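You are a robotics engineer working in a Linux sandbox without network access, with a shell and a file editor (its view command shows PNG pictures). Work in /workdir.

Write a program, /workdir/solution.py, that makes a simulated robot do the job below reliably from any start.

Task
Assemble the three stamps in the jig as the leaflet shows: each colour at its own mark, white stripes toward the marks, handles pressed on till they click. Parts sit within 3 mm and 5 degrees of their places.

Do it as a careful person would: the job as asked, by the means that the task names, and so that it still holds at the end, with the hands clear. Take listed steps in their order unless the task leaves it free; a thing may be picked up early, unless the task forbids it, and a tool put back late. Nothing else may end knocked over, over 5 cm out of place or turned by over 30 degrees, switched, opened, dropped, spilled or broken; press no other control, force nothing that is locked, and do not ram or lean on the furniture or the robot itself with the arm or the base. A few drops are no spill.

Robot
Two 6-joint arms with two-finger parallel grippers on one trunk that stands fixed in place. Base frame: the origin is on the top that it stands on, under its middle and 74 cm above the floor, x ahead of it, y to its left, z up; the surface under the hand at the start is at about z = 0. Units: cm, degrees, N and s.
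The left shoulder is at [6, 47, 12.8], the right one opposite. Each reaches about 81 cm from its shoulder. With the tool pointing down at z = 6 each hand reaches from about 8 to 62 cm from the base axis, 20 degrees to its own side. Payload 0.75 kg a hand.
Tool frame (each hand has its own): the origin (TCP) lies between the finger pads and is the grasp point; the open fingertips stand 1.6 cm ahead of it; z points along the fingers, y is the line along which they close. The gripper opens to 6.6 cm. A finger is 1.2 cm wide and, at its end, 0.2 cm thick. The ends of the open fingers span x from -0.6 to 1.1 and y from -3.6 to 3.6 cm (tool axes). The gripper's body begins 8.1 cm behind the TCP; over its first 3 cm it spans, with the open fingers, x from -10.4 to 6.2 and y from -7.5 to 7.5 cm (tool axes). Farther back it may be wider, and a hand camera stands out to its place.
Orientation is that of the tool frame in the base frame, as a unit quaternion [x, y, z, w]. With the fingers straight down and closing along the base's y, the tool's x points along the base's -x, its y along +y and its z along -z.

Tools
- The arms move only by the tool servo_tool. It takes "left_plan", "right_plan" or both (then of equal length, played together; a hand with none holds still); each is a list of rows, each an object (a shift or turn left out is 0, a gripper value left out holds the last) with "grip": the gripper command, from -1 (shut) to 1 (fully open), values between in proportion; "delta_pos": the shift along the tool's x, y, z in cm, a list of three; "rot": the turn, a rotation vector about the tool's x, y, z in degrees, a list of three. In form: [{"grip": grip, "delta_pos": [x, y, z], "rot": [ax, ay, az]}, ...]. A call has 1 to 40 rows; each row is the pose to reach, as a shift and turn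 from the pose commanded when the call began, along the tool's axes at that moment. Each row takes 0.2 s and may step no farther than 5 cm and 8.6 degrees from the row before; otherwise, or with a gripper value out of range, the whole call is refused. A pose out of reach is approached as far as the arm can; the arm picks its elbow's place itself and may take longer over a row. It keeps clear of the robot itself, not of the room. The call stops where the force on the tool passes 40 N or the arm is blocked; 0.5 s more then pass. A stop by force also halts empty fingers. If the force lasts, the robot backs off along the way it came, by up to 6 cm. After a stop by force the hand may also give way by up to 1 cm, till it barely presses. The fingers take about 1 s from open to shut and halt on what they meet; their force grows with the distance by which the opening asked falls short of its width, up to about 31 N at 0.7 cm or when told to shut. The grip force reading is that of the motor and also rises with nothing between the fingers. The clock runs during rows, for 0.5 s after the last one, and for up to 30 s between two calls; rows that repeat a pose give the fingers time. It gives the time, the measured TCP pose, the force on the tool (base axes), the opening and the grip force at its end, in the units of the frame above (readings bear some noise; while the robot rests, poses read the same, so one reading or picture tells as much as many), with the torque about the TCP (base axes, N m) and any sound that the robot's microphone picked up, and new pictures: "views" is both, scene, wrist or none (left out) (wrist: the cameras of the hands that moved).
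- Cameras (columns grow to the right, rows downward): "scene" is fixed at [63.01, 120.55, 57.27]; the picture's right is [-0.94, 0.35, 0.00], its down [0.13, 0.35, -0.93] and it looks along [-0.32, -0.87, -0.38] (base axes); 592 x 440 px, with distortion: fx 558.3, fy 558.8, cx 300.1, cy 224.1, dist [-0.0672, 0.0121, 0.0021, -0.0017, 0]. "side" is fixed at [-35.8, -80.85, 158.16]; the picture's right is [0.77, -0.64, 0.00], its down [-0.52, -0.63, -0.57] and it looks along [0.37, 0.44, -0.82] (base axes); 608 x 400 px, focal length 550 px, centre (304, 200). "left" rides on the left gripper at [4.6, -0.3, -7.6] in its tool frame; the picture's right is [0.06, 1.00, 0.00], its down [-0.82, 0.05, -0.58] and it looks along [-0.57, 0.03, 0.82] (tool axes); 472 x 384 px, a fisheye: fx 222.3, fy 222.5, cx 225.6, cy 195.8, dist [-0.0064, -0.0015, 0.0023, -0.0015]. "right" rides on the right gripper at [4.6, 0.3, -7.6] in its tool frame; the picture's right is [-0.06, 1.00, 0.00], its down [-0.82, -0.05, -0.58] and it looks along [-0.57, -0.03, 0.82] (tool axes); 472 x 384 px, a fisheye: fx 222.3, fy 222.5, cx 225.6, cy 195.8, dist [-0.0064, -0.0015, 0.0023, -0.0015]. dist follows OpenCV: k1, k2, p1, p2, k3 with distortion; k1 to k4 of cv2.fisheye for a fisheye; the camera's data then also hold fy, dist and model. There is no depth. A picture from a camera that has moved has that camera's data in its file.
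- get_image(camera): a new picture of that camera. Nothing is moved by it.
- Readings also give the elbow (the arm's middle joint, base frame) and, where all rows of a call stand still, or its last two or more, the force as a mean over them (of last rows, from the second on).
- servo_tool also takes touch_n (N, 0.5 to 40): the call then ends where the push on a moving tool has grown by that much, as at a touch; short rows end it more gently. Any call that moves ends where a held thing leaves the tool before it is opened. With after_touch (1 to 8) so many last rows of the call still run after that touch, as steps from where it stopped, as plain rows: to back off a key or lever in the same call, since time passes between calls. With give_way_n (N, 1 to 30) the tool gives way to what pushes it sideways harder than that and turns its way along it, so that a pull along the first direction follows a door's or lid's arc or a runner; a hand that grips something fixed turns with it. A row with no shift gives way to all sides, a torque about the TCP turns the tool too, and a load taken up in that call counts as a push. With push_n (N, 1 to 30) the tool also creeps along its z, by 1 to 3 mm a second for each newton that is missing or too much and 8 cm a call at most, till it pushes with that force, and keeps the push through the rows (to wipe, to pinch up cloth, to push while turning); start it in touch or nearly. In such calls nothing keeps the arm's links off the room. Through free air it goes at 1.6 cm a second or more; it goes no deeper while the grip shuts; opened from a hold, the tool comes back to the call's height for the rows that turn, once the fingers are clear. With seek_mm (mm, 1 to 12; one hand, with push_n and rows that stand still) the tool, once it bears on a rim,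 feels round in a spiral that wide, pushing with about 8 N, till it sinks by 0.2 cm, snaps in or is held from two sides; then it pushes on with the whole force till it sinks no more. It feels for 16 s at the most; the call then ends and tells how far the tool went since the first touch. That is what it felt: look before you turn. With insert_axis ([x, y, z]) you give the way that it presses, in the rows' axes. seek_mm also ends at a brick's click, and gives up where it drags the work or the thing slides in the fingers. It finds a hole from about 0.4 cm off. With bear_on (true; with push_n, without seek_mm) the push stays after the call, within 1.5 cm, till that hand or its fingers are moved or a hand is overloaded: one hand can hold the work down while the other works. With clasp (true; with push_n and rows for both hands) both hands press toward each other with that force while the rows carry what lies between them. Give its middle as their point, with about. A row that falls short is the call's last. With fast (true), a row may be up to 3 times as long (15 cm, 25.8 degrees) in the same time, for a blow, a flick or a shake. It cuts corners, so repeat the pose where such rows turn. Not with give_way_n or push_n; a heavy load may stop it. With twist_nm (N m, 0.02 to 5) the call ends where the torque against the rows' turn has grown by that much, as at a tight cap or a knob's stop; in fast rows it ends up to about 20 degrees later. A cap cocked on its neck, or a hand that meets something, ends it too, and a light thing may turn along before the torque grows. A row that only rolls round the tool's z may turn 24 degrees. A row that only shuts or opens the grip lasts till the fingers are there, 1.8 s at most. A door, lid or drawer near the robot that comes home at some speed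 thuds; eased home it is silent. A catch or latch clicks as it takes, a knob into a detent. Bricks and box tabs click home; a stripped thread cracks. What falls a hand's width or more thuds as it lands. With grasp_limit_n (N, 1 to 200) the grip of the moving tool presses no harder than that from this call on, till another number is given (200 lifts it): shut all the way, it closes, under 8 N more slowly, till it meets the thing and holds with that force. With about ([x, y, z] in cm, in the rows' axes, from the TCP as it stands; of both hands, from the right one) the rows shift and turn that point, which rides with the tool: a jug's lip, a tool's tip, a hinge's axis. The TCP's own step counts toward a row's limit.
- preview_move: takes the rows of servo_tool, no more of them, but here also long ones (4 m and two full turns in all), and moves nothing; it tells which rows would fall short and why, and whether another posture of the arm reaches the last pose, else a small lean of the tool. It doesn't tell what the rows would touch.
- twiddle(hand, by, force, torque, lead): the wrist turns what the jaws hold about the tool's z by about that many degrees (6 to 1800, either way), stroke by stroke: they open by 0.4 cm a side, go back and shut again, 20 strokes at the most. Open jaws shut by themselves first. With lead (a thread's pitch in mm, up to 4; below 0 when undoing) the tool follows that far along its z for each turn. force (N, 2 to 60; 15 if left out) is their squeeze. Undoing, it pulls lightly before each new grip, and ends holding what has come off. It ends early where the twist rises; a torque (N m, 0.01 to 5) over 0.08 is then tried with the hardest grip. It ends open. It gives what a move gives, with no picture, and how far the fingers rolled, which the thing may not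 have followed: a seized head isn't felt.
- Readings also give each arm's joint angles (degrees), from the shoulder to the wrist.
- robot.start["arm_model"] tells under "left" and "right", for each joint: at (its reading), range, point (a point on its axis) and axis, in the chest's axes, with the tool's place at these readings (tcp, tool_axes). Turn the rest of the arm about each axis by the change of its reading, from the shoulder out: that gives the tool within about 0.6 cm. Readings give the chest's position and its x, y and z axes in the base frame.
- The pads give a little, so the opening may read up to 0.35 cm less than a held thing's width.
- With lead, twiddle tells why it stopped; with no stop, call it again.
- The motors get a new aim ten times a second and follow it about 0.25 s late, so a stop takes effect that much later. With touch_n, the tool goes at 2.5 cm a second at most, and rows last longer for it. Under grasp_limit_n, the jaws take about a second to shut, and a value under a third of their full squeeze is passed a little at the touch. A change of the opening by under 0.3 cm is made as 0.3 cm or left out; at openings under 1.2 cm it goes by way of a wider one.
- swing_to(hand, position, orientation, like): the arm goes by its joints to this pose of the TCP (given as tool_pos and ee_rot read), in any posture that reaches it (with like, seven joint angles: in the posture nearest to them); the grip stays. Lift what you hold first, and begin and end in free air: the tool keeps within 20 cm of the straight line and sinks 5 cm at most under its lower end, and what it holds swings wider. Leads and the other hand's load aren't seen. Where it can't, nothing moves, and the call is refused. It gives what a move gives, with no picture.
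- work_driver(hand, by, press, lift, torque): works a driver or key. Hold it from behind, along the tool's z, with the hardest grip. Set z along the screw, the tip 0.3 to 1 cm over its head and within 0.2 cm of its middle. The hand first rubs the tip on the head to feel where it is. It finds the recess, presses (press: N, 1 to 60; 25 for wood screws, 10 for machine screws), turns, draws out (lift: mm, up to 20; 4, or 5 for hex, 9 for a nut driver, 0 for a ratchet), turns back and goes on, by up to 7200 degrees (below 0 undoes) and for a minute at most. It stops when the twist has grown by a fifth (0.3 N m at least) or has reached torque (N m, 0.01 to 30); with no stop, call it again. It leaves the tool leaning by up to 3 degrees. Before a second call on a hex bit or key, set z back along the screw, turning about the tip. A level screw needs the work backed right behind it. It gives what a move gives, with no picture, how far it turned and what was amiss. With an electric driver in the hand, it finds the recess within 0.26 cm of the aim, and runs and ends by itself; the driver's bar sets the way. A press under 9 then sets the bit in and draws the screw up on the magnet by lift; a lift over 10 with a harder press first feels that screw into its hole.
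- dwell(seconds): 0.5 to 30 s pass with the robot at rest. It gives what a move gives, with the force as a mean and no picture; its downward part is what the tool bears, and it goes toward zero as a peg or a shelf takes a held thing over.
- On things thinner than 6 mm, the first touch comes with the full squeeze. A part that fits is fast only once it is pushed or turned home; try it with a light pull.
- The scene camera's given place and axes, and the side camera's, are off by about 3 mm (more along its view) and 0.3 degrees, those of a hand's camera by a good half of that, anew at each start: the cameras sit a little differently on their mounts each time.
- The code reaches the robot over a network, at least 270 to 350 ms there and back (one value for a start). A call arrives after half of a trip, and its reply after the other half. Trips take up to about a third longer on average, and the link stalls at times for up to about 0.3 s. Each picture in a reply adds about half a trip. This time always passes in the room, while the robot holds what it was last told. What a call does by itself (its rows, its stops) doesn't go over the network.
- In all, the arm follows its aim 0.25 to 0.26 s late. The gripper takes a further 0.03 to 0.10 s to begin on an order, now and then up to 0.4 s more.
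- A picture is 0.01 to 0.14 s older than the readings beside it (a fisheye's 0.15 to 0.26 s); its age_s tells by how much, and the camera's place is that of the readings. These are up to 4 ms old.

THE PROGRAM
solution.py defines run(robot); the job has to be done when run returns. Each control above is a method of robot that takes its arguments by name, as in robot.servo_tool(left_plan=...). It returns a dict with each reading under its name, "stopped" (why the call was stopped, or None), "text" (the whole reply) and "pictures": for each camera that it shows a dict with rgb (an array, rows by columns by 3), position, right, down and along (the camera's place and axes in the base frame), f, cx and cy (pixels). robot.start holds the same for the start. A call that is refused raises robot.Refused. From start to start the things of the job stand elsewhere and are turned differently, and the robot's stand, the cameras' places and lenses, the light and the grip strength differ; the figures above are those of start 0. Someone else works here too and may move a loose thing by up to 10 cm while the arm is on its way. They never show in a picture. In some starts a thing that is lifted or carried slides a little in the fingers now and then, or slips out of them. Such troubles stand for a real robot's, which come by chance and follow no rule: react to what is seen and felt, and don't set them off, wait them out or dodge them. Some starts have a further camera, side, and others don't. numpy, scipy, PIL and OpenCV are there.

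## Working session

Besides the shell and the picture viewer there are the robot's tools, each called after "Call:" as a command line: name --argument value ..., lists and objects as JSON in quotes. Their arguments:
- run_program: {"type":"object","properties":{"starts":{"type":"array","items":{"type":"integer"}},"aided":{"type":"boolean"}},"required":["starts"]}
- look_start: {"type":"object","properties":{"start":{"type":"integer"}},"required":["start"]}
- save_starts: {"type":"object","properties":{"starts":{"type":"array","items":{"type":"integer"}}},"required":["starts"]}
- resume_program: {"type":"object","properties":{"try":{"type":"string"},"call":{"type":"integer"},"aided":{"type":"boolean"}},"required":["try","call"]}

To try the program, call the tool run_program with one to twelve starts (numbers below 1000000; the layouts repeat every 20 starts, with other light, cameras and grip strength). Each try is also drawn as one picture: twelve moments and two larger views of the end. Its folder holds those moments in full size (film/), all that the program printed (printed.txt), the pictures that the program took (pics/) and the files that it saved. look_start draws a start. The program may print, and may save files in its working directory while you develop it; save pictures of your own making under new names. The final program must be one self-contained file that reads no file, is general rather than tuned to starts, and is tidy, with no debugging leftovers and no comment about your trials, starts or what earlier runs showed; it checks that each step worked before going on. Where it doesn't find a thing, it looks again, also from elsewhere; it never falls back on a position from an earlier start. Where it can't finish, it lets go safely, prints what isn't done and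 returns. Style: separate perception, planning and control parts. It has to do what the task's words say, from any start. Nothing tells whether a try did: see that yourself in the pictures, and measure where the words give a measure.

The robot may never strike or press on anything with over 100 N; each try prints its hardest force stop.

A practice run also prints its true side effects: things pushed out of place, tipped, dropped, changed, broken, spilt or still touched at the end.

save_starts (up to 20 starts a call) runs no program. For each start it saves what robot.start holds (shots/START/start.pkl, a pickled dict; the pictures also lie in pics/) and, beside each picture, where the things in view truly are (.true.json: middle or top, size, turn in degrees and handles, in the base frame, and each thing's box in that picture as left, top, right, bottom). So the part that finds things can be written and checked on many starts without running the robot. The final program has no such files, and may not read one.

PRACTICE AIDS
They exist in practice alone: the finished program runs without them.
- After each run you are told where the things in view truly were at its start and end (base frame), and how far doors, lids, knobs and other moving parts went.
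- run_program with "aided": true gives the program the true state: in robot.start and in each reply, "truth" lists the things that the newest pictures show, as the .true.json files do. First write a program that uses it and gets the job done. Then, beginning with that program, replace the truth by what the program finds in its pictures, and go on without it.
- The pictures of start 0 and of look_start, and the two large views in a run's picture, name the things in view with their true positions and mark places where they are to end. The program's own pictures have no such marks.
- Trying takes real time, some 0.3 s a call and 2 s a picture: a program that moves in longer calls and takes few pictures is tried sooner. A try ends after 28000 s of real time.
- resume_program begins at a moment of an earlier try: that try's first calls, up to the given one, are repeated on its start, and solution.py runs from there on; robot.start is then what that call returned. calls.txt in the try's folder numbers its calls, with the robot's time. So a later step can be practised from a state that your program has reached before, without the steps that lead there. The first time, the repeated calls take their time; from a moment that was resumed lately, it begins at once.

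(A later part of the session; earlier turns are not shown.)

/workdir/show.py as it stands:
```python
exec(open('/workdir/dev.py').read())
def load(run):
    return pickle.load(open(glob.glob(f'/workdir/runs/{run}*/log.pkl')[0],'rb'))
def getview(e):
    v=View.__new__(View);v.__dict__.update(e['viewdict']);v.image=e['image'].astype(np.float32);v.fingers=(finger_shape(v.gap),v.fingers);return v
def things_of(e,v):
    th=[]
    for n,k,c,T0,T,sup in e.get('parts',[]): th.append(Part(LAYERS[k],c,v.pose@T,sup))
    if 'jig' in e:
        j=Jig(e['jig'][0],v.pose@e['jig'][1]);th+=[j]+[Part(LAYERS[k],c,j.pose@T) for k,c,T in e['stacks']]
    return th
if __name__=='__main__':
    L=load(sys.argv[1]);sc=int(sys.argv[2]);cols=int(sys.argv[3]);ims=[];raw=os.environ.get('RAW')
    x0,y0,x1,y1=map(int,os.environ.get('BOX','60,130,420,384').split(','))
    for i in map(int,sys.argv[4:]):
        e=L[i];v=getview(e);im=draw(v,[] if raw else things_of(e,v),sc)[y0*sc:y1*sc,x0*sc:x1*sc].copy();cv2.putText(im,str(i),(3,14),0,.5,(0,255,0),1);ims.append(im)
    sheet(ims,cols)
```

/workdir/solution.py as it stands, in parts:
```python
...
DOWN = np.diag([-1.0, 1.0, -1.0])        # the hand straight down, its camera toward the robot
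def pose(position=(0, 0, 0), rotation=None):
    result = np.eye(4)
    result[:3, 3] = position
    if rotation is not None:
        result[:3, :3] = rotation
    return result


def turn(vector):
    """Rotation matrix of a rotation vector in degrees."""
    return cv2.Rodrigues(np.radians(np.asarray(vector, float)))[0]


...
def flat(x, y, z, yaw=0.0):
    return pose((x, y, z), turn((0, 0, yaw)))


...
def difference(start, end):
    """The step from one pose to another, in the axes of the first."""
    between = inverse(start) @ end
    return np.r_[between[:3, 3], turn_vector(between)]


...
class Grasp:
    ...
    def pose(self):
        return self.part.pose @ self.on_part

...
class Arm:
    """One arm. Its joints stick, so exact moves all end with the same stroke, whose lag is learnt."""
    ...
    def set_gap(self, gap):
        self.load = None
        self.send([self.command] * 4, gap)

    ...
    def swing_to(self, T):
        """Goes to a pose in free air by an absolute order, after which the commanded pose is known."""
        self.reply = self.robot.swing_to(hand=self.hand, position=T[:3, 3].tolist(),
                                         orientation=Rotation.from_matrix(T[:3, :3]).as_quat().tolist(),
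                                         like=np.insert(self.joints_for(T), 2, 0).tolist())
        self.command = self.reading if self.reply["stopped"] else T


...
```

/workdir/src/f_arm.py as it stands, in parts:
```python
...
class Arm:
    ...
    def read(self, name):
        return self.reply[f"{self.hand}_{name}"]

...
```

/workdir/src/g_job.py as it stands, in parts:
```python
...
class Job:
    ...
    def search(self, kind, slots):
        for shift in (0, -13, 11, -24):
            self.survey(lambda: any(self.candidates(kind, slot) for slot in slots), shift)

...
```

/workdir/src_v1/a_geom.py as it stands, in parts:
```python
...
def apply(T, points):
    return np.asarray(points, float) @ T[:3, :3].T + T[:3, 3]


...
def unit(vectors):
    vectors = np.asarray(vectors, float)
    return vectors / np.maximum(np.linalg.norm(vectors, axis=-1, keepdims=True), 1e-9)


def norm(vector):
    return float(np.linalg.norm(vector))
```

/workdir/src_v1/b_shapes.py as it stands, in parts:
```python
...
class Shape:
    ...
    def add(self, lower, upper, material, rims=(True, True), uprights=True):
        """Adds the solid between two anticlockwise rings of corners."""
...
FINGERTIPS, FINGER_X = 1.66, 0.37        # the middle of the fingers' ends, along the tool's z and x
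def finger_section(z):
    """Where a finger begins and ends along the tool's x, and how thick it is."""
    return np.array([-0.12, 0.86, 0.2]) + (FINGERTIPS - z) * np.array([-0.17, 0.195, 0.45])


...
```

```bash
cd /workdir; for r in 108 110 113; do echo == $r; grep -v TRUTH runs/016_start$r/notes.txt | grep -m1 -B3 -A2 "fell short" | cut -c1-420; done; echo == 109; grep -m1 -B8 -A6 "TROUBLE" runs/016_start109/notes.txt | cut -c1-200; echo == 114;  grep -m1 -B14 -A200 "green handle is not seated" runs/016_start114/notes.txt | grep -v misfit | cut -c1-210 | head -70
```

```text
== 108
c227 p67 seat [0.04 -0.06 -0.02 0.36 -0.38 -0.22] 0.87 0.89
c230 p68 take green die holder 0 left 2 False 15.21 [19.27 43.73 -0.17] 18.64
c232 p68 TEXT left hand out of reach, approached as far as the arm can: row 7 (row 7: the arm would meet the robot's body; short by 0.6 cm and 0.0 degrees)
c232 p68 TROUBLE the arm fell short [17.73 43.97 9.38]
c238 p69 take green die holder 0 left 2 False 16.98 [19.32 43.72 -0.24] 18.31
c240 p69 TEXT left hand out of reach, approached as far as the arm can: row 6 (row 6: the arm would meet the robot's body; short by 0.4 cm and 1.0 degrees)
== 110
c362 p100 seat [-0.02 0.08 -0.10 -0.42 0.64 0.03] 0.81 0.88
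c371 p103 take housing 2 right 1 False 9.02 [48.29 -33.16 0.64] 8.53
c373 p103 TEXT right hand out of reach, approached as far as the arm can: row 13 (row 13: joint 6 at its end (1 is at the shoulder); short by 0.5 cm and 8.0 degrees)
c373 p103 TROUBLE the arm fell short [47.87 -33.99 10.13]
c375 p103 TROUBLE the right arm can't reach [ 47.8 -34.   11.5] [47.80 -34.02 10.52]
c377 p103 TROUBLE the right arm can't reach [ 47.9 -34.   12.3] [47.86 -33.97 11.29]
== 113
c516 p138 seat [-0.01 -0.20 -0.07 -0.17 1.75 -0.25] 0.84 0.88
c519 p139 take blue handle 1 right 2 False 14.29 [18.88 -41.08 0.36] 6.99
c521 p139 TEXT right hand out of reach, approached as far as the arm can: row 2 (row 2: the arm would meet the robot's body; short by 0.9 cm and 3.0 degrees)
c521 p139 TROUBLE the arm fell short [18.87 -40.62 10.00]
c528 p140 take red handle 2 right 0 False 13.46 [50.64 -46.68 0.38] 12.92
c534 p142 at grasp [-0.04 0.05 0.04 -0.48 0.05 -0.15] 0.81
== 109
c243 p65 in [-0.11 0.06 -0.03 0.20 -0.47 0.03] [2.20 1.70 7.10]
c247 p66 seat [-0.04 0.08 -0.07 0.06 -1.26 0.04] 0.84 0.90
c251 p67       TRUTH [[green die [19.20 35.70 2.50] -84.00 20]]
c251 p67 take green die holder 0 left 3 False 7.73 [19.50 35.49 0.33] 18.67
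c256 p69       TRUTH [[green die [19.20 35.70 2.50] -84.00 20]]
c257 p69 at grasp [0.10 0.21 0.12 0.56 -0.41 -0.29] 0.87
c262 p70       TRUTH [[green die [21.10 0.10 4.10] -89.00 27]]
c262 p70 held [-0.65 -0.00 -4.78 -19.93 -19.54 88.64] 0.74
c262 p70 TROUBLE the left arm can't reach [21.  -2.6  5.4] [21.05 -1.52 6.78]
c264 p70 TROUBLE the left arm can't reach [15.  -2.6 11.1] [20.79 -0.93 8.98]
c266 p70 TROUBLE the left arm can't reach [15.  -2.6 11.1] [20.69 -0.55 10.10]
c268 p70 TROUBLE the left arm can't reach [15.  -2.6 11.1] [20.59 -0.26 10.98]
c270 p70 TROUBLE the left arm can't reach [15.  -2.6 11.1] [20.51 -0.05 12.06]
c272 p70 TROUBLE the left arm can't reach [15.  -2.6 11.1] [20.42 0.22 13.00]
c274 p70 TROUBLE the left arm can't reach [15.  -2.6 11.1] [20.35 0.41 14.13]
== 114
c476 p129       TRUTH [[stamp hou [34.80 -11.00 3.80] -91.00 0] [dust cove [34.80 -11.10 2.20] -90.00 0] [green die [34.80 -11.10 3.80] -90.00 0] [green sta [34.80 -11.10 7.50] -90.00 1]]
c476 p129 held [-0.53 -0.01 -2.77 0.08 -1.05 -0.12] 0.80
c478 p130       TRUTH [[stamp hou [34.80 -11.00 3.80] -91.00 0] [dust cove [34.80 -11.10 2.20] -90.00 0] [green die [34.70 -11.10 3.80] -90.00 0] [green sta [34.70 -11.10 6.20] -90.00 1]]
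c478 p130 held [-0.53 -0.01 -2.77 0.08 -1.05 -0.13] 0.80
c478 p130 sunk -0.66 [-0.03 0.01 0.34 0.18 -0.04 0.13] [1.30 1.00 3.80]
c480 p131       TRUTH [[stamp hou [34.80 -11.00 3.80] -90.00 0] [dust cove [34.80 -11.10 2.10] -90.00 0] [green die [34.80 -11.10 3.70] -90.00 1] [green sta [34.70 -11.00 5.90] -90.00 1]]
c480 p131 held [-0.53 -0.01 -2.77 0.08 -1.04 -0.13] 0.80
c480 p131 in [0.01 0.03 0.04 0.25 -0.07 0.22] [1.00 0.50 8.50]
c484 p132       TRUTH [[dust cove [34.80 -11.10 2.20] -90.00 0] [green die [34.80 -11.10 3.70] -90.00 0] [green sta [34.80 -11.10 6.00] -90.00 0]]
c484 p132 seat [0.05 0.01 0.06 -0.11 0.96 0.01] 0.86 0.88
c497 p133 TEXT heard: snap
c497 p133 press 4 [35.02 -10.96 8.74] [2.30 1.40 20.20] [snap]
c502 p134 seat [-0.06 -0.24 -0.07 0.48 1.17 -0.21] 0.85 0.88
c502 p134 TROUBLE the green handle is not seated [37.25 -11.35 11.86]
c508 p135       TRUTH [[stamp hou [34.70 -11.30 3.80] -90.00 0] [dust cove [34.70 -11.30 2.20] -90.00 0] [green die [34.70 -11.30 3.70] -90.00 0] [green sta [34.70 -11.30 5.80] -91.00 0]]
c508 p135 on jig [green handle [0.72 -8.31 4.62] 1.46 0.86]
c508 p135 seat [-0.04 -0.25 -0.12 0.49 0.45 -0.24] 0.81 0.86
c510 p136       TRUTH [[stamp hou [34.70 -11.30 3.80] -90.00 0] [dust cove [34.70 -11.30 2.20] -90.00 0] [green die [34.70 -11.30 3.70] -90.00 0] [green sta [34.70 -11.30 5.80] -91.00 0]]
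c510 p136 on jig [green handle [0.71 -8.34 4.68] 1.10 0.84]
c510 p136 seat [-0.08 -0.26 -0.05 -0.26 0.93 -0.35] 0.81 0.84
c510 p136 take green handle 0 right 0 True 0.84 [34.47 -11.32 4.80] 1.10
c513 p137       TRUTH [[stamp hou [34.70 -11.30 3.80] -90.00 0] [dust cove [34.70 -11.30 2.20] -90.00 0] [green die [34.70 -11.30 3.70] -90.00 0] [green sta [34.70 -11.30 5.80] -91.00 0]]
c515 p138       TRUTH [[stamp hou [34.70 -11.30 3.80] -90.00 0] [dust cove [34.70 -11.30 2.20] -90.00 0] [green die [34.70 -11.30 3.70] -90.00 0] [green sta [34.70 -11.30 5.80] -91.00 0]]
c516 p138 at grasp [-0.10 0.01 -0.00 0.34 0.21 -0.02] 0.80
c520 p139       TRUTH [[stamp hou [37.10 -11.70 7.00] -89.00 1] [dust cove [34.80 -11.20 2.20] -89.00 0] [green die [37.10 -11.70 7.00] -90.00 1] [green sta [37.10 -11.70 9.10] -90.00 1]]
c520 p139 held [-0.20 -0.01 -2.36 0.11 -0.10 -0.18] 0.74
c520 p139 stack housing [0.00 -0.02 0.00 0.00 -0.00 0.19] 0.42
c520 p139 stack green die holder [0.01 0.03 0.00 -0.01 0.00 -0.02] 0.20
c522 p140       TRUTH [[stamp hou [34.60 -10.90 6.10] -89.00 0] [dust cove [34.80 -11.20 2.20] -89.00 0] [green die [34.70 -10.90 6.10] -90.00 0] [green sta [34.70 -10.90 8.20] -91.00 0]]
c522 p140 held [-0.20 -0.01 -2.36 0.12 -0.10 -0.23] 0.76
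c527 p141       TRUTH [[stamp hou [34.50 -11.00 5.30] -89.00 0] [dust cove [34.80 -11.20 2.20] -89.00 0] [green die [34.50 -11.00 5.30] -90.00 0] [green sta [34.50 -11.00 7.40] -91.00 0]]
c527 p141 held [-0.20 -0.01 -2.35 0.12 -0.10 -0.28] 0.76
c531 p142       TRUTH [[stamp hou [34.70 -11.10 5.30] -89.00 0] [dust cove [34.80 -11.20 2.20] -89.00 0] [green die [34.70 -11.10 5.20] -90.00 0] [green sta [34.70 -11.10 7.30] -91.00 0]]
c531 p142 held [-0.20 -0.01 -2.35 0.13 -0.09 -0.31] 0.76
c533 p143       TRUTH [[stamp hou [34.80 -10.60 4.90] -89.00 1] [dust cove [34.80 -11.00 2.70] -90.00 12] [green die [34.80 -10.60 4.80] -90.00 1] [green sta [34.80 -10.70 6.90] -90.00 1]]
c533 p143 held [-0.20 -0.01 -2.35 0.13 -0.09 -0.32] 0.77
c533 p143 sunk 0.05 [0.06 0.42 1.05 1.14 -0.57 0.02] [3.50 4.90 12.80]
c536 p144       TRUTH [[stamp hou [37.20 -11.70 7.00] -90.00 1] [green die [37.20 -11.70 7.00] -90.00 1] [green sta [37.20 -11.70 9.10] -91.00 1]]
c536 p144 held [-0.20 -0.01 -2.35 0.14 -0.09 -0.33] 0.75
c536 p144 stack housing [-0.01 -0.00 -0.00 -0.00 0.00 -0.01] 0.41
c536 p144 stack green die holder [0.00 -0.01 -0.00 0.00 0.00 0.01] 0.24
c538 p145       TRUTH [[stamp hou [34.70 -10.80 6.20] -89.00 0] [dust cove [34.70 -11.20 2.20] -90.00 0] [green die [34.70 -10.80 6.20] -89.00 0] [green sta [34.70 -10.80 8.30] -90.00 0]]
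c538 p145 held [-0.20 -0.01 -2.35 0.14 -0.08 -0.33] 0.77
c542 p146       TRUTH [[stamp hou [34.70 -11.10 5.20] -89.00 0] [dust cove [34.70 -11.20 2.20] -90.00 0] [green die [34.70 -11.10 5.20] -90.00 0] [green sta [34.70 -11.10 7.30] -90.00 0]]
c542 p146 held [-0.20 -0.01 -2.35 0.15 -0.08 -0.34] 0.77
c544 p147       TRUTH [[stamp hou [34.80 -10.50 4.90] -89.00 1] [dust cove [34.80 -11.00 2.70] -90.00 12] [green die [34.90 -10.60 4.80] -90.00 1] [green sta [34.80 -10.60 6.90] -90.00 1]]
c544 p147 held [-0.20 -0.01 -2.35 0.15 -0.08 -0.34] 0.77
c544 p147 sunk 0.05 [0.08 0.45 1.05 1.22 -0.42 -0.01] [4.20 4.50 14.90]
c547 p148       TRUTH [[stamp hou [37.20 -11.70 7.10] -90.00 1] [green die [37.30 -11.70 7.00] -90.00 1] [green sta [37.30 -11.70 9.10] -91.00 1]]
c547 p148 held [-0.20 -0.01 -2.35 0.15 -0.08 -0.34] 0.75
c547 p148 stack housing [0.02 0.01 -0.00 -0.00 0.00 -0.27] 0.42
c547 p148 stack green die holder [0.04 0.02 0.00 -0.01 0.01 -0.20] 0.24
c549 p149       TRUTH [[stamp hou [34.60 -10.90 5.90] -89.00 1] [dust cove [34.70 -11.20 2.20] -90.00 0] [green die [34.60 -10.90 5.80] -90.00 1] [green sta [34.60 -10.90 7.90] -90.00 1]]
c549 p149 held [-0.20 -0.01 -2.35 0.16 -0.07 -0.34] 0.77
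c552 p150       TRUTH [[stamp hou [34.60 -11.00 5.40] -89.00 0] [dust cove [34.70 -11.20 2.20] -90.00 0] [green die [34.70 -11.10 5.30] -90.00 0] [green sta [34.70 -11.10 7.40] -90.00 0]]
c552 p150 held [-0.20 -0.01 -2.35 0.16 -0.07 -0.33] 0.77
c554 p151       TRUTH [[stamp hou [34.60 -11.00 4.10] -89.00 0] [dust cove [34.70 -11.10 2.20] -90.00 3] [green die [34.70 -11.10 4.10] -90.00 0] [green sta [34.70 -11.10 6.20] -90.00 0]]
c554 p151 held [-0.20 -0.01 -2.35 0.17 -0.06 -0.33] 0.77
c554 p151 sunk -0.65 [-0.09 -0.01 0.35 0.21 -0.08 0.09] [1.50 2.60 4.10]
c556 p152       TRUTH [[stamp hou [34.70 -11.00 3.80] -90.00 0] [dust cove [34.70 -11.10 2.10] -90.00 0] [green die [34.70 -11.10 3.70] -90.00 0] [green sta [34.70 -11.10 5.80] -90.00 0]]
c556 p152 held [-0.19 -0.01 -2.35 0.17 -0.06 -0.32] 0.75
c556 p152 in [-0.06 0.00 -0.05 0.18 -0.12 0.06] [2.30 0.60 8.70]
c560 p153 seat [-0.07 -0.03 -0.06 -0.27 1.16 -0.16] 0.85 0.88
c578 p154 press 9 [34.94 -9.76 8.66] [0.50 -0.90 35.30] []
c582 p155       TRUTH [[stamp hou [34.70 -11.30 3.80] -91.00 0] [dust cove [34.70 -11.30 2.20] -90.00 0] [green die [34.80 -11.30 3.70] -90.00 0] [green sta [34.80 -11.30 5.80] -91.00 0]]
c582 p155 seat [0.01 -0.25 -0.06 0.32 0.75 -0.34] 0.87 0.89
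c582 p155 TROUBLE the green handle does not click [37.15 -11.61 11.29]
c605 p156 press 11 [34.63 -12.15 8.64] [-1.30 -2.10 36.20] []
c609 p157       TRUTH [[stamp hou [34.80 -11.00 3.80] -89.00 0] [dust cove [34.80 -11.10 2.20] -90.00 0] [green die [34.80 -11.10 3.70] -89.00 0] [green sta [34.80 -11.10 5.80] -90.00 0]]
c609 p157 seat [0.02 -0.04 -0.04 -0.17 1.05 0.40] 0.87 0.89
```

```bash
cd /workdir && grep -h " take " runs/016_start108/notes.txt | sed -n 8,23p | cut -c1-100;  grep -h " take blue handle" runs/016_start113/notes.txt | cut -c1-100 | head -8; python - <<'E'
import pickle
s=pickle.load(open('shots/10/start.pkl','rb'))
m=s['arm_model']['right'];print({k:m[k] for k in('at','range','point','axis')})
E
sed -n 372,375p runs/016_start110/calls.txt | cut -c1-600; grep -h " take " runs/016_*/notes.txt | awk '{for(i=1;i<=NF;i++) if($i=="True"||$i=="False"){c=$(i+1); if(c>5.5) print}}' | grep -v "green die holder 0 left . False 1[5-9]\|blue handle 1 right . False [12][0-9]" | cut -c1-100 | head -40
BOX=60,100,420,384 python show.py 016_start109 1 3 67 68 69 70;
```

```text
c238 p69 take green die holder 0 left 2 False 16.98 [19.32 43.72 -0.24] 18.31
c247 p70 take green die holder 0 left 3 False 17.82 [19.13 43.77 -0.05] 17.00
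c256 p71 take green die holder 0 left 1 False 18.11 [19.19 43.60 -0.09] 17.30
c264 p72 take green die holder 0 left 1 False 18.92 [19.19 43.58 -0.08] 17.25
c273 p73 take green die holder 0 left 2 False 19.18 [19.29 43.75 -0.17] 18.68
c282 p74 take green die holder 0 left 3 False 19.02 [19.15 43.73 0.00] 17.11
c291 p75 take green die holder 0 left 1 False 19.07 [19.16 43.57 -0.09] 17.16
c300 p76 take green die holder 0 left 3 False 19.10 [19.16 43.74 -0.02] 17.24
c308 p77 take green die holder 0 left 3 False 19.86 [19.16 43.75 -0.06] 17.18
c317 p78 take green die holder 0 left 1 False 20.10 [19.21 43.54 -0.23] 17.50
c325 p79 take green die holder 0 left 1 False 20.93 [19.18 43.59 -0.07] 17.19
c334 p80 take green die holder 0 left 2 False 21.12 [19.30 43.73 -0.19] 18.72
c343 p81 take green die holder 0 left 3 False 21.01 [19.15 43.72 -0.03] 16.90
c354 p82 take housing 1 right 2 False 3.30 [18.25 -18.60 0.20] 7.54
c379 p86 take housing 1 left 2 True 0.50 [20.81 -1.02 0.05] 0.57
c412 p96 take housing 2 right 2 False 3.50 [41.98 -12.40 0.45] 1.92
c519 p139 take blue handle 1 right 2 False 14.29 [18.88 -41.08 0.36] 6.99
c599 p156 take blue handle 1 right 1 False 14.53 [18.70 -41.06 0.44] 4.12
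c609 p158 take blue handle 1 right 1 False 15.97 [18.71 -41.07 0.42] 4.76
c618 p159 take blue handle 1 right 2 False 16.34 [18.88 -41.08 0.40] 7.23
c626 p160 take blue handle 1 right 1 False 16.90 [18.72 -41.10 0.41] 5.28
c635 p161 take blue handle 1 right 0 True 18.30 [18.78 -40.99 0.33] 5.68
c645 p162 take blue handle 1 right 3 False 17.72 [18.87 -40.99 0.40] 7.62
c653 p163 take blue handle 1 right 3 False 17.85 [18.91 -40.98 0.40] 7.76
{'at': [53.08, 23.7, 0.0, 52.89, 0.0, 104.35, 52.74], 'range': [[-175.0, 175.0], [-104.0, 70.0], [0.0, 0.0], [2.0, 178.0], [-175.0, 175.0], [-105.0, 126.0], [-175.0, 175.0]], 'point': [[6.0, -47.0, -4.8], [6.0, -47.0, 0.0], [6.0, -47.0, 0.0], [16.52, -33.0, 25.08], [28.21, -17.45, 29.72], [34.05, -9.67, 32.03], [33.95, -9.81, 21.56]], 'axis': [[0.0, 0.0, 1.0], [-0.7994, 0.6008, 0.0], [0.0, 0.0, 0.0], [-0.7994, 0.6008, 0.0], [0.5844, 0.7777, 0.2318], [-0.7994, 0.6008, 0.0], [-0.0099, -0.0133, -0.9999]]}
372 843.7 s servo_tool
373 847.2 s servo_tool
374 849.4 s servo_tool
375 850.6 s servo_tool
c112 p34 take dust cover 0 left 2 False 18.94 [50.54 43.57 0.53] 10.37
c317 p78 take green die holder 0 left 1 False 20.10 [19.21 43.54 -0.23] 17.50
c325 p79 take green die holder 0 left 1 False 20.93 [19.18 43.59 -0.07] 17.19
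c334 p80 take green die holder 0 left 2 False 21.12 [19.30 43.73 -0.19] 18.72
c343 p81 take green die holder 0 left 3 False 21.01 [19.15 43.72 -0.03] 16.90
c251 p67 take green die holder 0 left 3 False 7.73 [19.50 35.49 0.33] 18.67
c255 p70 take blue die holder 1 left 0 False 19.73 [50.62 33.41 0.34] 12.56
c371 p103 take housing 2 right 1 False 9.02 [48.29 -33.16 0.64] 8.53
c614 p158 take blue handle 1 right 3 False 6.40 [20.91 -45.73 0.54] 1.22
c125 p35 take dust cover 1 left 1 False 7.18 [48.66 24.01 0.66] 1.54
c117 p32 take dust cover 1 left 2 False 20.64 [50.43 37.31 0.63] 11.33
c411 p114 take housing 2 right 0 False 6.78 [48.33 -40.52 0.47] 0.95
c528 p140 take red handle 2 right 0 False 13.46 [50.64 -46.68 0.38] 12.92
c635 p161 take blue handle 1 right 0 True 18.30 [18.78 -40.99 0.33] 5.68
c133 p36 take dust cover 1 left 1 False 13.37 [50.26 37.03 0.44] 11.37
c401 p111 take housing 2 right 1 False 11.23 [49.30 -37.90 0.70] 1.68
c275 p72 take blue die holder 1 left 3 False 7.84 [49.36 40.46 0.27] 10.13
c389 p103 take housing 2 right 1 False 10.96 [51.21 -41.20 0.52] 4.14
c117 p33 take dust cover 1 left 2 False 15.23 [49.30 33.96 0.84] 6.92
```

View /workdir/v/a.png

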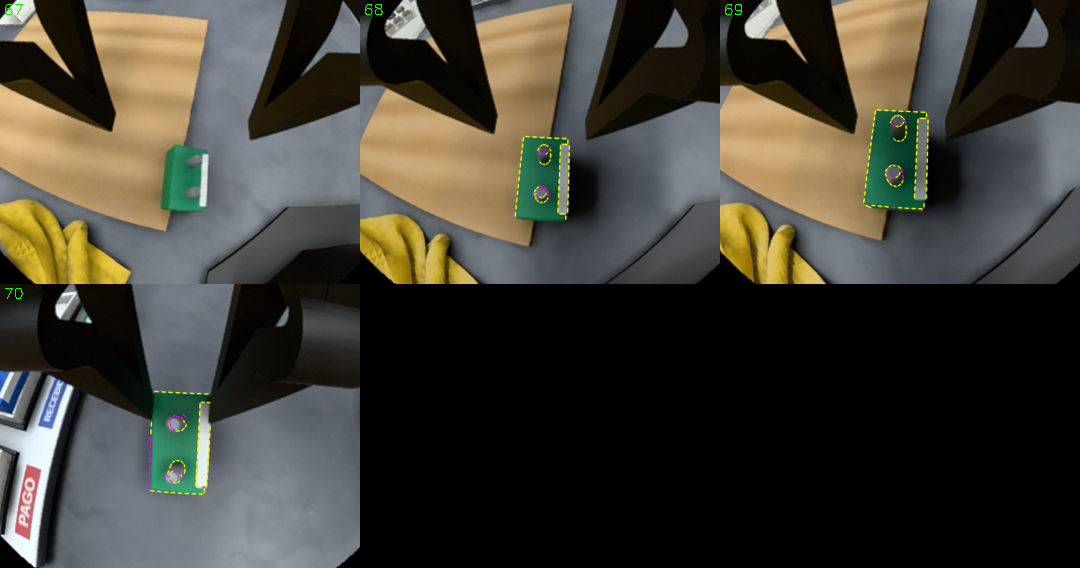

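```bash
cd /workdir && cat > exp3.py <<'E'

def run(robot):
    import pickle
    arm=Arm(robot,'left');arm.swing_to(arm.home);out={}
    first=True
    for bearing in (-30,-80):
      for lean in (-15,0,15,30):
        for z in (2.5,6,11.5):
          for r in (9,11,13,15,17,19,22):
            if bearing==-80 and (lean!=0): continue
            rows=[]
            for yaw in range(-165,166,15):
                T=flat(6,47,0,bearing)@pose((r,0,z),turn((0,lean,0))@turn((0,0,yaw))@DOWN)
                c=difference(arm.command,T).tolist();rows.append({'delta_pos':c[:3],'rot':c[3:]})
            try: rep=robot.preview_move(left_plan=rows);t=rep['text']
            except robot.Refused as e: t='REF '+str(e)
            out[bearing,lean,z,r]=t
            if first: print(list(rep.keys()));first=False
    pickle.dump(out,open('map.pkl','wb'))
    print(out[-30,0,6,11][:900]);print(out[-30,0,6,22][:500])
E
cat src/*.py exp3.py > solution.py
```

```text
(no output)
```

Call:
run_program --starts '[108]'

```text
start 108: the program ran to its end; ended at 36 s after 106 calls; force stops 0; side effects: none; picture: runs/017_start108/film.png
truly, at the start (base frame, cm): dust cover middle [22.9, 28.3, 1.4], turned -114.0 degrees; red die holder middle [29.8, 47.2, 2.7], turned -35.0 degrees; stamp housing middle [18.2, -19.1, 1.3], turned -61.0 degrees; dust cover middle [46.1, 32.8, 1.4], turned 128.0 degrees; blue die holder middle [38.7, 30.6, 2.7], turned 162.0 degrees; stamp housing middle [42.0, -12.9, 1.5], turned 87.0 degrees; dust cover middle [50.6, 43.6, 1.2], turned 118.0 degrees; green die holder middle [18.6, 43.8, 2.4], turned 93.0 degrees; stamp housing middle [34.0, -10.1, 1.4], turned -102.0 degrees; red stamp handle middle [39.0, -35.4, 1.7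], turned 163.0 degrees; blue stamp handle middle [16.4, -30.1, 1.1], turned 80.0 degrees; green stamp handle middle [36.4, -27.0, 1.7], turned 34.0 degrees; handle board middle [35.0, -23.5, 0.3], turned -90.0 degrees; cover board middle [35.0, 37.5, 0.3], turned -90.0 degrees; stamp jig middle [34.0, 7.0, 1.0], turned -90.0 degrees; stamp leaflet middle [61.5, 10.2, 13.3], turned -89.0 degrees
truly, at the end (base frame, cm): dust cover middle [22.9, 28.3, 1.4], turned -114.0 degrees; red die holder middle [29.8, 47.2, 2.7], turned -35.0 degrees; stamp housing middle [18.2, -19.1, 1.3], turned -61.0 degrees; dust cover middle [46.1, 32.8, 1.4], turned 128.0 degrees; blue die holder middle [38.7, 30.6, 2.7], turned 162.0 degrees; stamp housing middle [42.0, -12.9, 1.5], turned 87.0 degrees; dust cover middle [50.6, 43.6, 1.2], turned 118.0 degrees; green die holder middle [18.6, 43.8, 2.4], turned 93.0 degrees; stamp housing middle [34.0, -10.1, 1.4], turned -102.0 degrees; red stamp handle middle [39.0, -35.4, 1.7], turned 163.0 degrees; blue stamp handle middle [16.4, -30.1, 1.1], turned 80.0 degrees; green stamp handle middle [36.4, -27.0, 1.7], turned 34.0 degrees; cover board middle [35.0, 37.5, 0.3], turned -90.0 degrees; stamp jig middle [34.0, 7.0, 1.0], turned -90.0 degrees; handle board middle [35.0, -23.5, 0.3], turned -90.0 degrees; printed yellow t-shirt middle [32.1, 61.3, 3.2], its own corners (two of the hem, then the upper outer ends) [[32.5, 53.4, 0.1], [31.7, 60.6, 0.1], [41.9, 66.2, 0.1], [24.4, 55.8, 0.1]], the middle of its top edge [34.3, 69.7, 0.5], 20% lying open
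['stopped', 'text', 'left hand would fall short', 'pictures']
left hand would fall short: row 1, 2, 3, 4, 5, 6, 7, 8, 9, 10, 11, 12, 13, 14, 15, 16, 17, 18, 19, 20, 21, 22, 23 (row 1: joint 6 at its end (1 is at the shoulder); short by 2.8 cm and 19.0 degrees; no clear posture reaches the last pose from here)
left hand would fall short: row 1, 2 (row 1: joint 6 at its end (1 is at the shoulder); short by 2.0 cm and 19.0 degrees; another posture of the arm reaches the last pose)
```

```bash
cd /workdir && cat > exp3.py <<'E'

def run(robot):
    import pickle
    arm=Arm(robot,'left');arm.swing_to(arm.home);out={}
    for bearing in (-30,-80):
      for lean in (-15,0,15,30):
        for z in (2.5,6,11.5):
          for r in (9,11,13,15,17,19,22):
            if bearing==-80 and (lean!=0 or z!=2.5): continue
            for yaw in range(-150,151,30):
                rows=[]
                for rr,zz,ll,yy in ((28,15,0,(yaw+35)/2),(28,max(z,6),lean,yaw),(r,z,lean,yaw)):
                    T=flat(6,47,0,bearing)@pose((rr,0,zz),turn((0,ll,0))@turn((0,0,yy))@DOWN)
                    c=difference(arm.command,T).tolist();rows.append({'delta_pos':c[:3],'rot':c[3:]})
                if r!=9: continue
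                try: t=robot.preview_move(left_plan=rows)['text']
                except robot.Refused as e: t='REF '+str(e)
                out[bearing,lean,z,yaw]=t
    pickle.dump(out,open('map.pkl','wb'))
E
cat src/*.py exp3.py > solution.py
```

```text
(no output)
```

Call:
run_program --starts '[108]' --aided true

```text
start 108: the program ran to its end; ended at 48 s after 144 calls; force stops 0; side effects: none; picture: runs/018_start108/film.png
truly, at the start (base frame, cm): dust cover middle [22.9, 28.3, 1.4], turned -114.0 degrees; red die holder middle [29.8, 47.2, 2.7], turned -35.0 degrees; stamp housing middle [18.2, -19.1, 1.3], turned -61.0 degrees; dust cover middle [46.1, 32.8, 1.4], turned 128.0 degrees; blue die holder middle [38.7, 30.6, 2.7], turned 162.0 degrees; stamp housing middle [42.0, -12.9, 1.5], turned 87.0 degrees; dust cover middle [50.6, 43.6, 1.2], turned 118.0 degrees; green die holder middle [18.6, 43.8, 2.4], turned 93.0 degrees; stamp housing middle [34.0, -10.1, 1.4], turned -102.0 degrees; red stamp handle middle [39.0, -35.4, 1.7], turned 163.0 degrees; blue stamp handle middle [16.4, -30.1, 1.1], turned 80.0 degrees; green stamp handle middle [36.4, -27.0, 1.7], turned 34.0 degrees; handle board middle [35.0, -23.5, 0.3], turned -90.0 degrees; cover board middle [35.0, 37.5, 0.3], turned -90.0 degrees; stamp jig middle [34.0, 7.0, 1.0], turned -90.0 degrees; stamp leaflet middle [61.5, 10.2, 13.3], turned -89.0 degrees
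truly, at the end (base frame, cm): dust cover middle [22.9, 28.3, 1.4], turned -114.0 degrees; red die holder middle [29.8, 47.2, 2.7], turned -35.0 degrees; stamp housing middle [18.2, -19.1, 1.3], turned -61.0 degrees; dust cover middle [46.1, 32.8, 1.4], turned 128.0 degrees; blue die holder middle [38.7, 30.6, 2.7], turned 162.0 degrees; stamp housing middle [42.0, -12.9, 1.5], turned 87.0 degrees; dust cover middle [50.6, 43.6, 1.2], turned 118.0 degrees; green die holder middle [18.6, 43.8, 2.4], turned 93.0 degrees; stamp housing middle [34.0, -10.1, 1.4], turned -102.0 degrees; red stamp handle middle [39.0, -35.4, 1.7], turned 163.0 degrees; blue stamp handle middle [16.4, -30.1, 1.1], turned 80.0 degrees; green stamp handle middle [36.4, -27.0, 1.7], turned 34.0 degrees; cover board middle [35.0, 37.5, 0.3], turned -90.0 degrees; stamp jig middle [34.0, 7.0, 1.0], turned -90.0 degrees; handle board middle [35.0, -23.5, 0.3], turned -90.0 degrees; printed yellow t-shirt middle [32.1, 61.3, 3.2], its own corners (two of the hem, then the upper outer ends) [[32.5, 53.4, 0.1], [31.7, 60.6, 0.1], [41.9, 66.2, 0.1], [24.4, 55.8, 0.1]], the middle of its top edge [34.3, 69.7, 0.5], 20% lying open
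```

```bash
cd /workdir && python - <<'E'
import pickle,re,glob
o=pickle.load(open(sorted(glob.glob('runs/*/map.pkl'))[-1],'rb'))
keys=sorted({k[:3] for k in o})
print(' '*16,*['%9d'%y for y in range(-150,151,30)])
for k in keys:
    row=[]
    for y in range(-150,151,30):
        t=o[(*k,y)];m=re.search(r'row (\d): (.*?); short by ([\d.]+) cm and ([\d.]+)',t)
        row.append('%9s'%('ok' if not m else ('' if m[1]=='3' else '!')+('B' if 'body' in m[2] else 'J'+m[2][6] if 'joint' in m[2] else m[2][:3])+' %.1f/%.0f'%(9+float(m[3]),float(m[4]))))
    print('%16s'%(k,),*row)
print({re.sub(r'[\d.]+','N',t)[:110] for t in o.values()})
E
```

```text
                      -150      -120       -90       -60       -30         0        30        60        90       120       150
   (-80, 0, 2.5) !J6 10.1/34 !J6 11.0/64  B 17.0/0  B 17.2/0  B 16.4/0  B 13.5/0  B 15.8/0  B 16.7/0  B 16.9/0  B 17.1/0  B 15.9/0
 (-30, -15, 2.5)  B 17.7/0  B 19.4/0  B 19.1/0  B 19.7/0  B 17.5/0  B 14.8/0  B 17.4/0  B 19.4/0  B 19.3/0  B 19.4/0  B 17.9/0
   (-30, -15, 6)  B 15.6/0  B 18.6/0  B 18.4/0  B 18.8/0  B 16.1/0  B 13.2/0  B 16.3/0  B 18.6/0  B 18.5/0  B 18.3/0  B 16.5/0
(-30, -15, 11.5)  B 10.5/0  B 10.0/0  B 10.7/0  B 10.3/0        ok        ok        ok  B 10.5/0  B 10.8/0  B 10.2/0  B 10.1/0
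   (-30, 0, 2.5)  B 15.5/0  B 18.0/0  B 17.7/0  B 17.8/0  B 16.5/0  B 13.5/0  B 16.2/0  B 18.1/0  B 17.8/0  B 17.8/0  B 16.2/0
     (-30, 0, 6)  B 14.5/0  B 16.9/0  B 17.0/0  B 16.8/0  B 15.1/0  B 12.5/0  B 14.9/0  B 16.8/0  B 17.1/0  B 16.7/0  B 15.1/0
  (-30, 0, 11.5)        ok   B 9.4/0  B 10.2/0   B 9.9/0        ok        ok        ok   B 9.7/0  B 10.2/0   B 9.6/0        ok
  (-30, 15, 2.5)  B 14.2/0  B 16.6/0  B 16.5/0  B 16.4/0  B 14.4/0  B 12.1/0  B 14.4/0  B 16.2/0  B 16.5/0  B 16.4/0  B 14.8/0
    (-30, 15, 6)  B 13.7/0  B 15.7/0  B 16.1/0  B 15.8/0  B 14.5/0  B 12.4/0  B 14.3/0  B 15.8/0  B 16.2/0  B 15.7/0  B 14.4/0
 (-30, 15, 11.5)        ok        ok  B 10.1/0   B 9.6/0        ok        ok        ok   B 9.8/0  B 10.2/0   B 9.6/0        ok
  (-30, 30, 2.5)  B 13.9/0  B 15.4/0  B 16.0/0  B 15.6/0  B 14.7/0  B 12.3/0  B 14.1/0  B 15.7/0  B 15.9/0  B 15.4/0  B 14.1/0
    (-30, 30, 6)  B 13.9/0  B 15.3/0  B 15.9/0  B 15.5/0  B 14.7/0  B 12.8/0  B 14.2/0  B 15.6/0  B 15.8/0  B 15.3/0  B 14.2/0
 (-30, 30, 11.5)        ok        ok   B 9.6/0        ok        ok        ok        ok   B 9.6/0   B 9.6/0        ok        ok
{'left hand would fall short: row N, N (row N: joint N at its end (N is at the shoulder); short by N cm and N de', "left hand would fall short: row N (row N: the arm would meet the robot's body; short by N cm and N degrees; no", 'every row is in reach'}
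```

```bash
cd /workdir && cat > t_drum.py <<'E'
exec(open('/workdir/dev.py').read())
from scipy.optimize import least_squares
o=pickle.load(open(sorted(glob.glob('runs/*/map.pkl'))[-1],'rb'))
D=[]
for (b,l,z,y),t in o.items():
    m=re.search(r'row (\d): (.*?); short by ([\d.]+) cm',t)
    if b==-30 and z<7 and m and 'body' in m[2]: D.append((l,z,y,9+float(m[3])))
def pts(gap):
    P=[]
    for z in np.linspace(FINGERTIPS,-8,14):
        f,l,th=finger_section(z)
        P+=[(x,s*(gap/2+th),z) for x in (f,l) for s in(-1,1)]
    return np.array(P)
def rmin(p,l,z,y):
    R1,H1,slope=p
    P=apply(pose((0,0,z),turn((0,l,0))@turn((0,0,y))@DOWN),pts(6.6))
    R=np.maximum(R1-slope*np.maximum(P[:,2]-H1,0),np.abs(P[:,1]))
    return (np.sqrt(R**2-P[:,1]**2)-P[:,0]).max()
for p0 in ((12,6,1),(12,3,.3)):
    r=least_squares(lambda p:[rmin(p,l,z,y)-v for l,z,y,v in D],p0);print(r.x,np.std(r.fun),r.fun.min(),r.fun.max())
for l in(-15,0,15,30):
  for z in (2.5,6): print(l,z,np.array([rmin(r.x,l,z,y)-v for ll,zz,y,v in D if ll==l and zz==z]))
rs=[]
for s in range(20):
    for f in glob.glob(f'shots/{s}/*.true.json')+glob.glob(f'shots/{s}/pics/*.true.json'):
        import json
        for t in json.load(open(f)):
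            if any(k in t['name'] for k in('dust','die h','housing','stamp handle')):
                c=t['centre'];rs.append((round(float(np.hypot(c[0]-6,abs(c[1])-47)),1),s,t['name'],t['yaw'],t['tilt']))
print(sorted(set(rs))[:12])
E
python t_drum.py
```

```text
[12.22  6.73  4.05] 0.5988974715527964 -1.713641823084732 1.1443069931753804
[12.06  6.04  0.41] 0.6374184196377672 -1.6925948996199764 1.660509816614475
-15 2.5 [-1.19  0.98  1.58  1.36  0.24 -1.42  0.34  1.66  1.38  0.98 -1.39]
-15 6 [-0.79  0.3   0.83  0.81 -0.06 -0.69 -0.26  1.01  0.73  0.6  -1.69]
0 2.5 [-0.54 -0.38  0.22  0.48 -0.62 -1.01 -0.32  0.18  0.12 -0.18 -1.24]
0 6 [-0.53 -0.77 -0.54  0.02 -0.34 -0.03 -0.14  0.02 -0.64 -0.57 -1.13]
15 2.5 [-0.26 -0.54 -0.    0.16  0.37  0.7   0.37  0.36 -0.   -0.34 -0.86]
15 6 [ 0.22 -0.2  -0.13  0.12  0.15  0.4   0.35  0.12 -0.23 -0.2  -0.48]
30 2.5 [ 0.22  0.05 -0.08  0.24  0.07  0.81  0.67  0.14  0.02  0.05  0.02]
30 6 [ 0.22  0.13 -0.09  0.24  0.07  0.31  0.57  0.14  0.01  0.13 -0.08]Traceback (most recent call last):
  File "/workdir/t_drum.py", line 28, in <module>
    if any(k in t['name'] for k in('dust','die h','housing','stamp handle')):
       ~~~^^^^^^^^^^^^^^^^^^^^^^^^^^^^^^^^^^^^^^^^^^^^^^^^^^^^^^^^^^^^^^^^^^
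  File "/workdir/t_drum.py", line 28, in <genexpr>
    if any(k in t['name'] for k in('dust','die h','housing','stamp handle')):
                ~^^^^^^^^
TypeError: string indices must be integers, not 'str'
```

```bash
cd /workdir && python - <<'E'
import glob,json,numpy as np
rs=set();far=set();L=set()
for s in range(20):
    for f in glob.glob(f'shots/{s}/**/*.true.json',recursive=True):
        d=json.load(open(f));d=d['things'] if isinstance(d,dict) else d
        for t in d:
            c=t.get('centre') or t.get('middle')
            if any(k in t['name'] for k in('dust','die h','housing','stamp handle')):
                rs.add((round(float(np.hypot(c[0]-6,abs(c[1])-47)),1),s,t['name'][:10],t['yaw'],t['tilt']))
                if c[0]>47: far.add((s,c[0],c[1]))
            if 'leaflet' in t['name']: L.add((s,c[0],c[1],t['yaw'],tuple(t['size'])))
print(sorted(rs)[:14]);print(sorted(L))
lf={l[0]:l for l in L}
print(sorted((round(abs(y-lf[s][2])-21,1),x,s) for s,x,y in far if s in lf)[:12])
E
```

```text
[(13.0, 8, 'green die ', 93.0, 17), (14.1, 13, 'blue stamp', 154.0, 8), (14.3, 17, 'blue stamp', -7.0, 13), (15.0, 11, 'blue stamp', 36.0, 0), (15.1, 3, 'blue stamp', 172.0, 0), (15.8, 12, 'blue stamp', -164.0, 8), (17.3, 5, 'blue stamp', 101.0, 0), (17.4, 9, 'green die ', -84.0, 20), (17.6, 19, 'green die ', -78.0, 13), (17.8, 19, 'blue stamp', 107.0, 0), (17.9, 14, 'blue stamp', 177.0, 0), (18.0, 10, 'blue stamp', 164.0, 0), (18.1, 18, 'blue stamp', 103.0, 0), (18.2, 3, 'green die ', -70.0, 0)]
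[(0, 61.0, 2.0, -90.0, (42.0, 19.3, 26.5)), (1, 61.0, -8.0, -90.0, (42.0, 19.3, 26.5)), (2, 61.1, -9.0, -90.0, (42.0, 19.3, 26.5)), (3, 61.0, -8.0, -90.0, (42.0, 19.3, 26.5)), (5, 61.4, -3.4, -90.0, (42.0, 19.3, 26.5)), (6, 61.0, -3.0, -90.0, (42.0, 19.3, 26.5)), (7, 60.6, -2.5, -89.0, (42.0, 19.3, 26.5)), (9, 61.0, -3.0, -90.0, (42.0, 19.3, 26.5)), (10, 61.7, -2.2, -89.0, (42.0, 19.3, 26.5)), (11, 61.4, -3.6, -91.0, (42.0, 19.3, 26.5)), (12, 61.8, -4.6, -92.0, (42.0, 19.3, 26.5)), (13, 62.2, -4.1, -90.0, (42.0, 19.3, 26.5)), (14, 61.0, -3.0, -90.0, (42.0, 19.3, 26.5)), (15, 61.0, -3.0, -90.0, (42.0, 19.3, 26.5)), (16, 61.7, -2.6, -91.0, (42.0, 19.3, 26.5)), (17, 61.4, 0.4, -90.0, (42.0, 19.3, 26.5)), (18, 61.7, -5.8, -92.0, (42.0, 19.3, 26.5)), (19, 61.0, -3.0, -90.0, (42.0, 19.3, 26.5))]
[(4.5, 49.4, 9), (5.4, 50.8, 17), (6.7, 48.0, 11), (7.8, 48.5, 12), (8.1, 50.0, 6), (9.8, 48.4, 10), (11.3, 51.0, 5), (11.7, 49.3, 11), (12.1, 47.9, 15), (12.3, 51.1, 1), (13.8, 49.5, 14), (14.6, 51.2, 10)]
```

```bash
cd /workdir && cat > exp3.py <<'E'

def run(robot):
    import pickle
    out=[];rng=np.random.default_rng(0)
    for hand in('left','right'):
      arm=Arm(robot,hand);arm.swing_to(arm.home)
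      for gap in (6.6,4.2):
        arm.set_gap(gap)
        for n in range(130):
            bearing=-arm.side*rng.uniform(-15,60);lean=rng.uniform(-22,32);side=rng.uniform(-10,10);z=rng.choice([2.4,3.3,3.3,5,7]);yaw=rng.uniform(-165,165)
            yaw=np.clip(yaw+bearing*0,-165,165)
            Ts=[flat(6,47*arm.side,0,bearing)@pose((rr,0,zz),turn((ss,ll,0))@turn((0,0,yy))@DOWN) for rr,zz,ss,ll,yy in [(28,15,0,0,(yaw+35*arm.side)/2),(24,max(z,6),side,lean,yaw)]+[(r,z,side,lean,yaw) for r in np.arange(19.5,10.2,-.25)]]
            rows=[]
            for T in Ts:
                c=difference(arm.command,T).tolist();rows.append({'delta_pos':c[:3],'rot':c[3:]})
            try: t=robot.preview_move(**{hand+'_plan':rows})['text']
            except robot.Refused as e: t='REF '+str(e)
            out.append((hand,gap,bearing,lean,side,z,yaw,Ts,t))
    pickle.dump(out,open('map.pkl','wb'))
E
cat src/*.py exp3.py > solution.py
```

```text
(no output)
```

Call:
run_program --starts '[108]' --aided true

```text
start 108: the program ran to its end; ended at 181 s after 526 calls; force stops 0; side effects: none; picture: runs/019_start108/film.png
truly, at the start (base frame, cm): dust cover middle [22.9, 28.3, 1.4], turned -114.0 degrees; red die holder middle [29.8, 47.2, 2.7], turned -35.0 degrees; stamp housing middle [18.2, -19.1, 1.3], turned -61.0 degrees; dust cover middle [46.1, 32.8, 1.4], turned 128.0 degrees; blue die holder middle [38.7, 30.6, 2.7], turned 162.0 degrees; stamp housing middle [42.0, -12.9, 1.5], turned 87.0 degrees; dust cover middle [50.6, 43.6, 1.2], turned 118.0 degrees; green die holder middle [18.6, 43.8, 2.4], turned 93.0 degrees; stamp housing middle [34.0, -10.1, 1.4], turned -102.0 degrees; red stamp handle middle [39.0, -35.4,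 1.7], turned 163.0 degrees; blue stamp handle middle [16.4, -30.1, 1.1], turned 80.0 degrees; green stamp handle middle [36.4, -27.0, 1.7], turned 34.0 degrees; handle board middle [35.0, -23.5, 0.3], turned -90.0 degrees; cover board middle [35.0, 37.5, 0.3], turned -90.0 degrees; stamp jig middle [34.0, 7.0, 1.0], turned -90.0 degrees; stamp leaflet middle [61.5, 10.2, 13.3], turned -89.0 degrees
truly, at the end (base frame, cm): dust cover middle [22.9, 28.3, 1.4], turned -114.0 degrees; red die holder middle [29.8, 47.2, 2.7], turned -35.0 degrees; stamp housing middle [18.2, -19.1, 1.3], turned -61.0 degrees; dust cover middle [46.1, 32.8, 1.4], turned 128.0 degrees; blue die holder middle [38.7, 30.6, 2.7], turned 162.0 degrees; stamp housing middle [42.0, -12.9, 1.5], turned 87.0 degrees; dust cover middle [50.6, 43.6, 1.2], turned 118.0 degrees; green die holder middle [18.6, 43.8, 2.4], turned 93.0 degrees; stamp housing middle [34.0, -10.1, 1.4], turned -102.0 degrees; red stamp handle middle [39.0, -35.4, 1.7], turned 163.0 degrees; blue stamp handle middle [16.4, -30.1, 1.1], turned 80.0 degrees; green stamp handle middle [36.4, -27.0, 1.7], turned 34.0 degrees; handle board middle [35.0, -23.5, 0.3], turned -90.0 degrees; cover board middle [35.0, 37.5, 0.3], turned -90.0 degrees; stamp jig middle [34.0, 7.0, 1.0], turned -90.0 degrees; printed yellow t-shirt middle [32.1, 61.3, 3.2], its own corners (two of the hem, then the upper outer ends) [[32.5, 53.4, 0.1], [31.7, 60.6, 0.1], [41.9, 66.2, 0.1], [24.4, 55.8, 0.1]], the middle of its top edge [34.3, 69.7, 0.5], 20% lying open
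```

```bash
cd /workdir && cat > t_drum.py <<'E'
exec(open('/workdir/dev.py').read())
from scipy.optimize import least_squares
o=pickle.load(open(sorted(glob.glob('runs/*/map.pkl'))[-1],'rb'))
D=[]
for hand,gap,b,l,s,z,y,Ts,t in o:
    m=re.search(r'row (\d+): (.*?); short by ([\d.]+) cm',t)
    if m and 'body' in m[2] and int(m[1])>3:
        T=Ts[int(m[1])-1].copy();T[:2,3]-=(6,47 if hand=='left' else -47);T[:2,3]+=unit(T[:2,3])*.125
        D.append((T,gap,b*(1 if hand=='right' else -1),l,z,y,norm(T[:2,3]),float(m[3])))
print(len(D),len(o),'short by',np.percentile([d[-1] for d in D],[5,50,95]))
def pts(gap,p):
    P=[]
    for z in np.linspace(FINGERTIPS,-8,14):
        f,l,th=finger_section(z)
        P+=[(x,s*(gap/2+th*p[3]),z) for x in (f,l) for s in(-1,1)]
    return np.array(P)
def cl(p,T,gap):
    P=apply(T,pts(gap,p));a=np.c_[np.hypot(P[:,0],P[:,1])-p[0],P[:,2]-p[1]]
    return (np.linalg.norm(np.maximum(a,0),axis=1)+np.minimum(a.max(1),0)).min()-p[2]
r=least_squares(lambda p:[cl(p,d[0],d[1]) for d in D],(10,5,2,1),loss='soft_l1',f_scale=.2);print(r.x,np.std(r.fun),np.percentile(r.fun,[1,10,50,90,99]))
X=np.array([d[1:] for d in D]);f=r.fun
for i,n,ed in((0,'gap',[4,5,7]),(1,'bearing',range(-15,61,15)),(2,'lean',range(-22,40,11)),(3,'z',[2,3,4,6,8]),(4,'yaw',range(-165,166,30))):
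    ed=list(ed);print(n,[('%.2f±%.2f'%(f[k].mean(),f[k].std())) for a,b in zip(ed,ed[1:]) for k in [(X[:,i]>=a)&(X[:,i]<b)] if k.any()])
E
python t_drum.py
```

```text
472 520 short by [0.3 0.4 0.6]
[15.09 11.52 -3.52  0.87] 0.5600814520350021 [-1.24 -0.64  0.01  0.62  1.85]
gap ['0.02±0.57', '0.00±0.55']
bearing ['0.03±0.64', '-0.17±0.54', '0.08±0.45', '0.13±0.34', '-0.04±0.68']
lean ['0.32±0.80', '0.14±0.44', '0.06±0.40', '-0.06±0.47', '-0.40±0.43']
z ['-0.03±0.77', '0.02±0.50', '0.04±0.48', '0.01±0.49']
yaw ['0.32±0.72', '0.13±0.43', '-0.14±0.27', '-0.20±0.38', '-0.12±0.45', '0.31±0.95', '-0.12±0.52', '-0.25±0.34', '-0.12±0.29', '0.14±0.42', '0.35±0.69']
```

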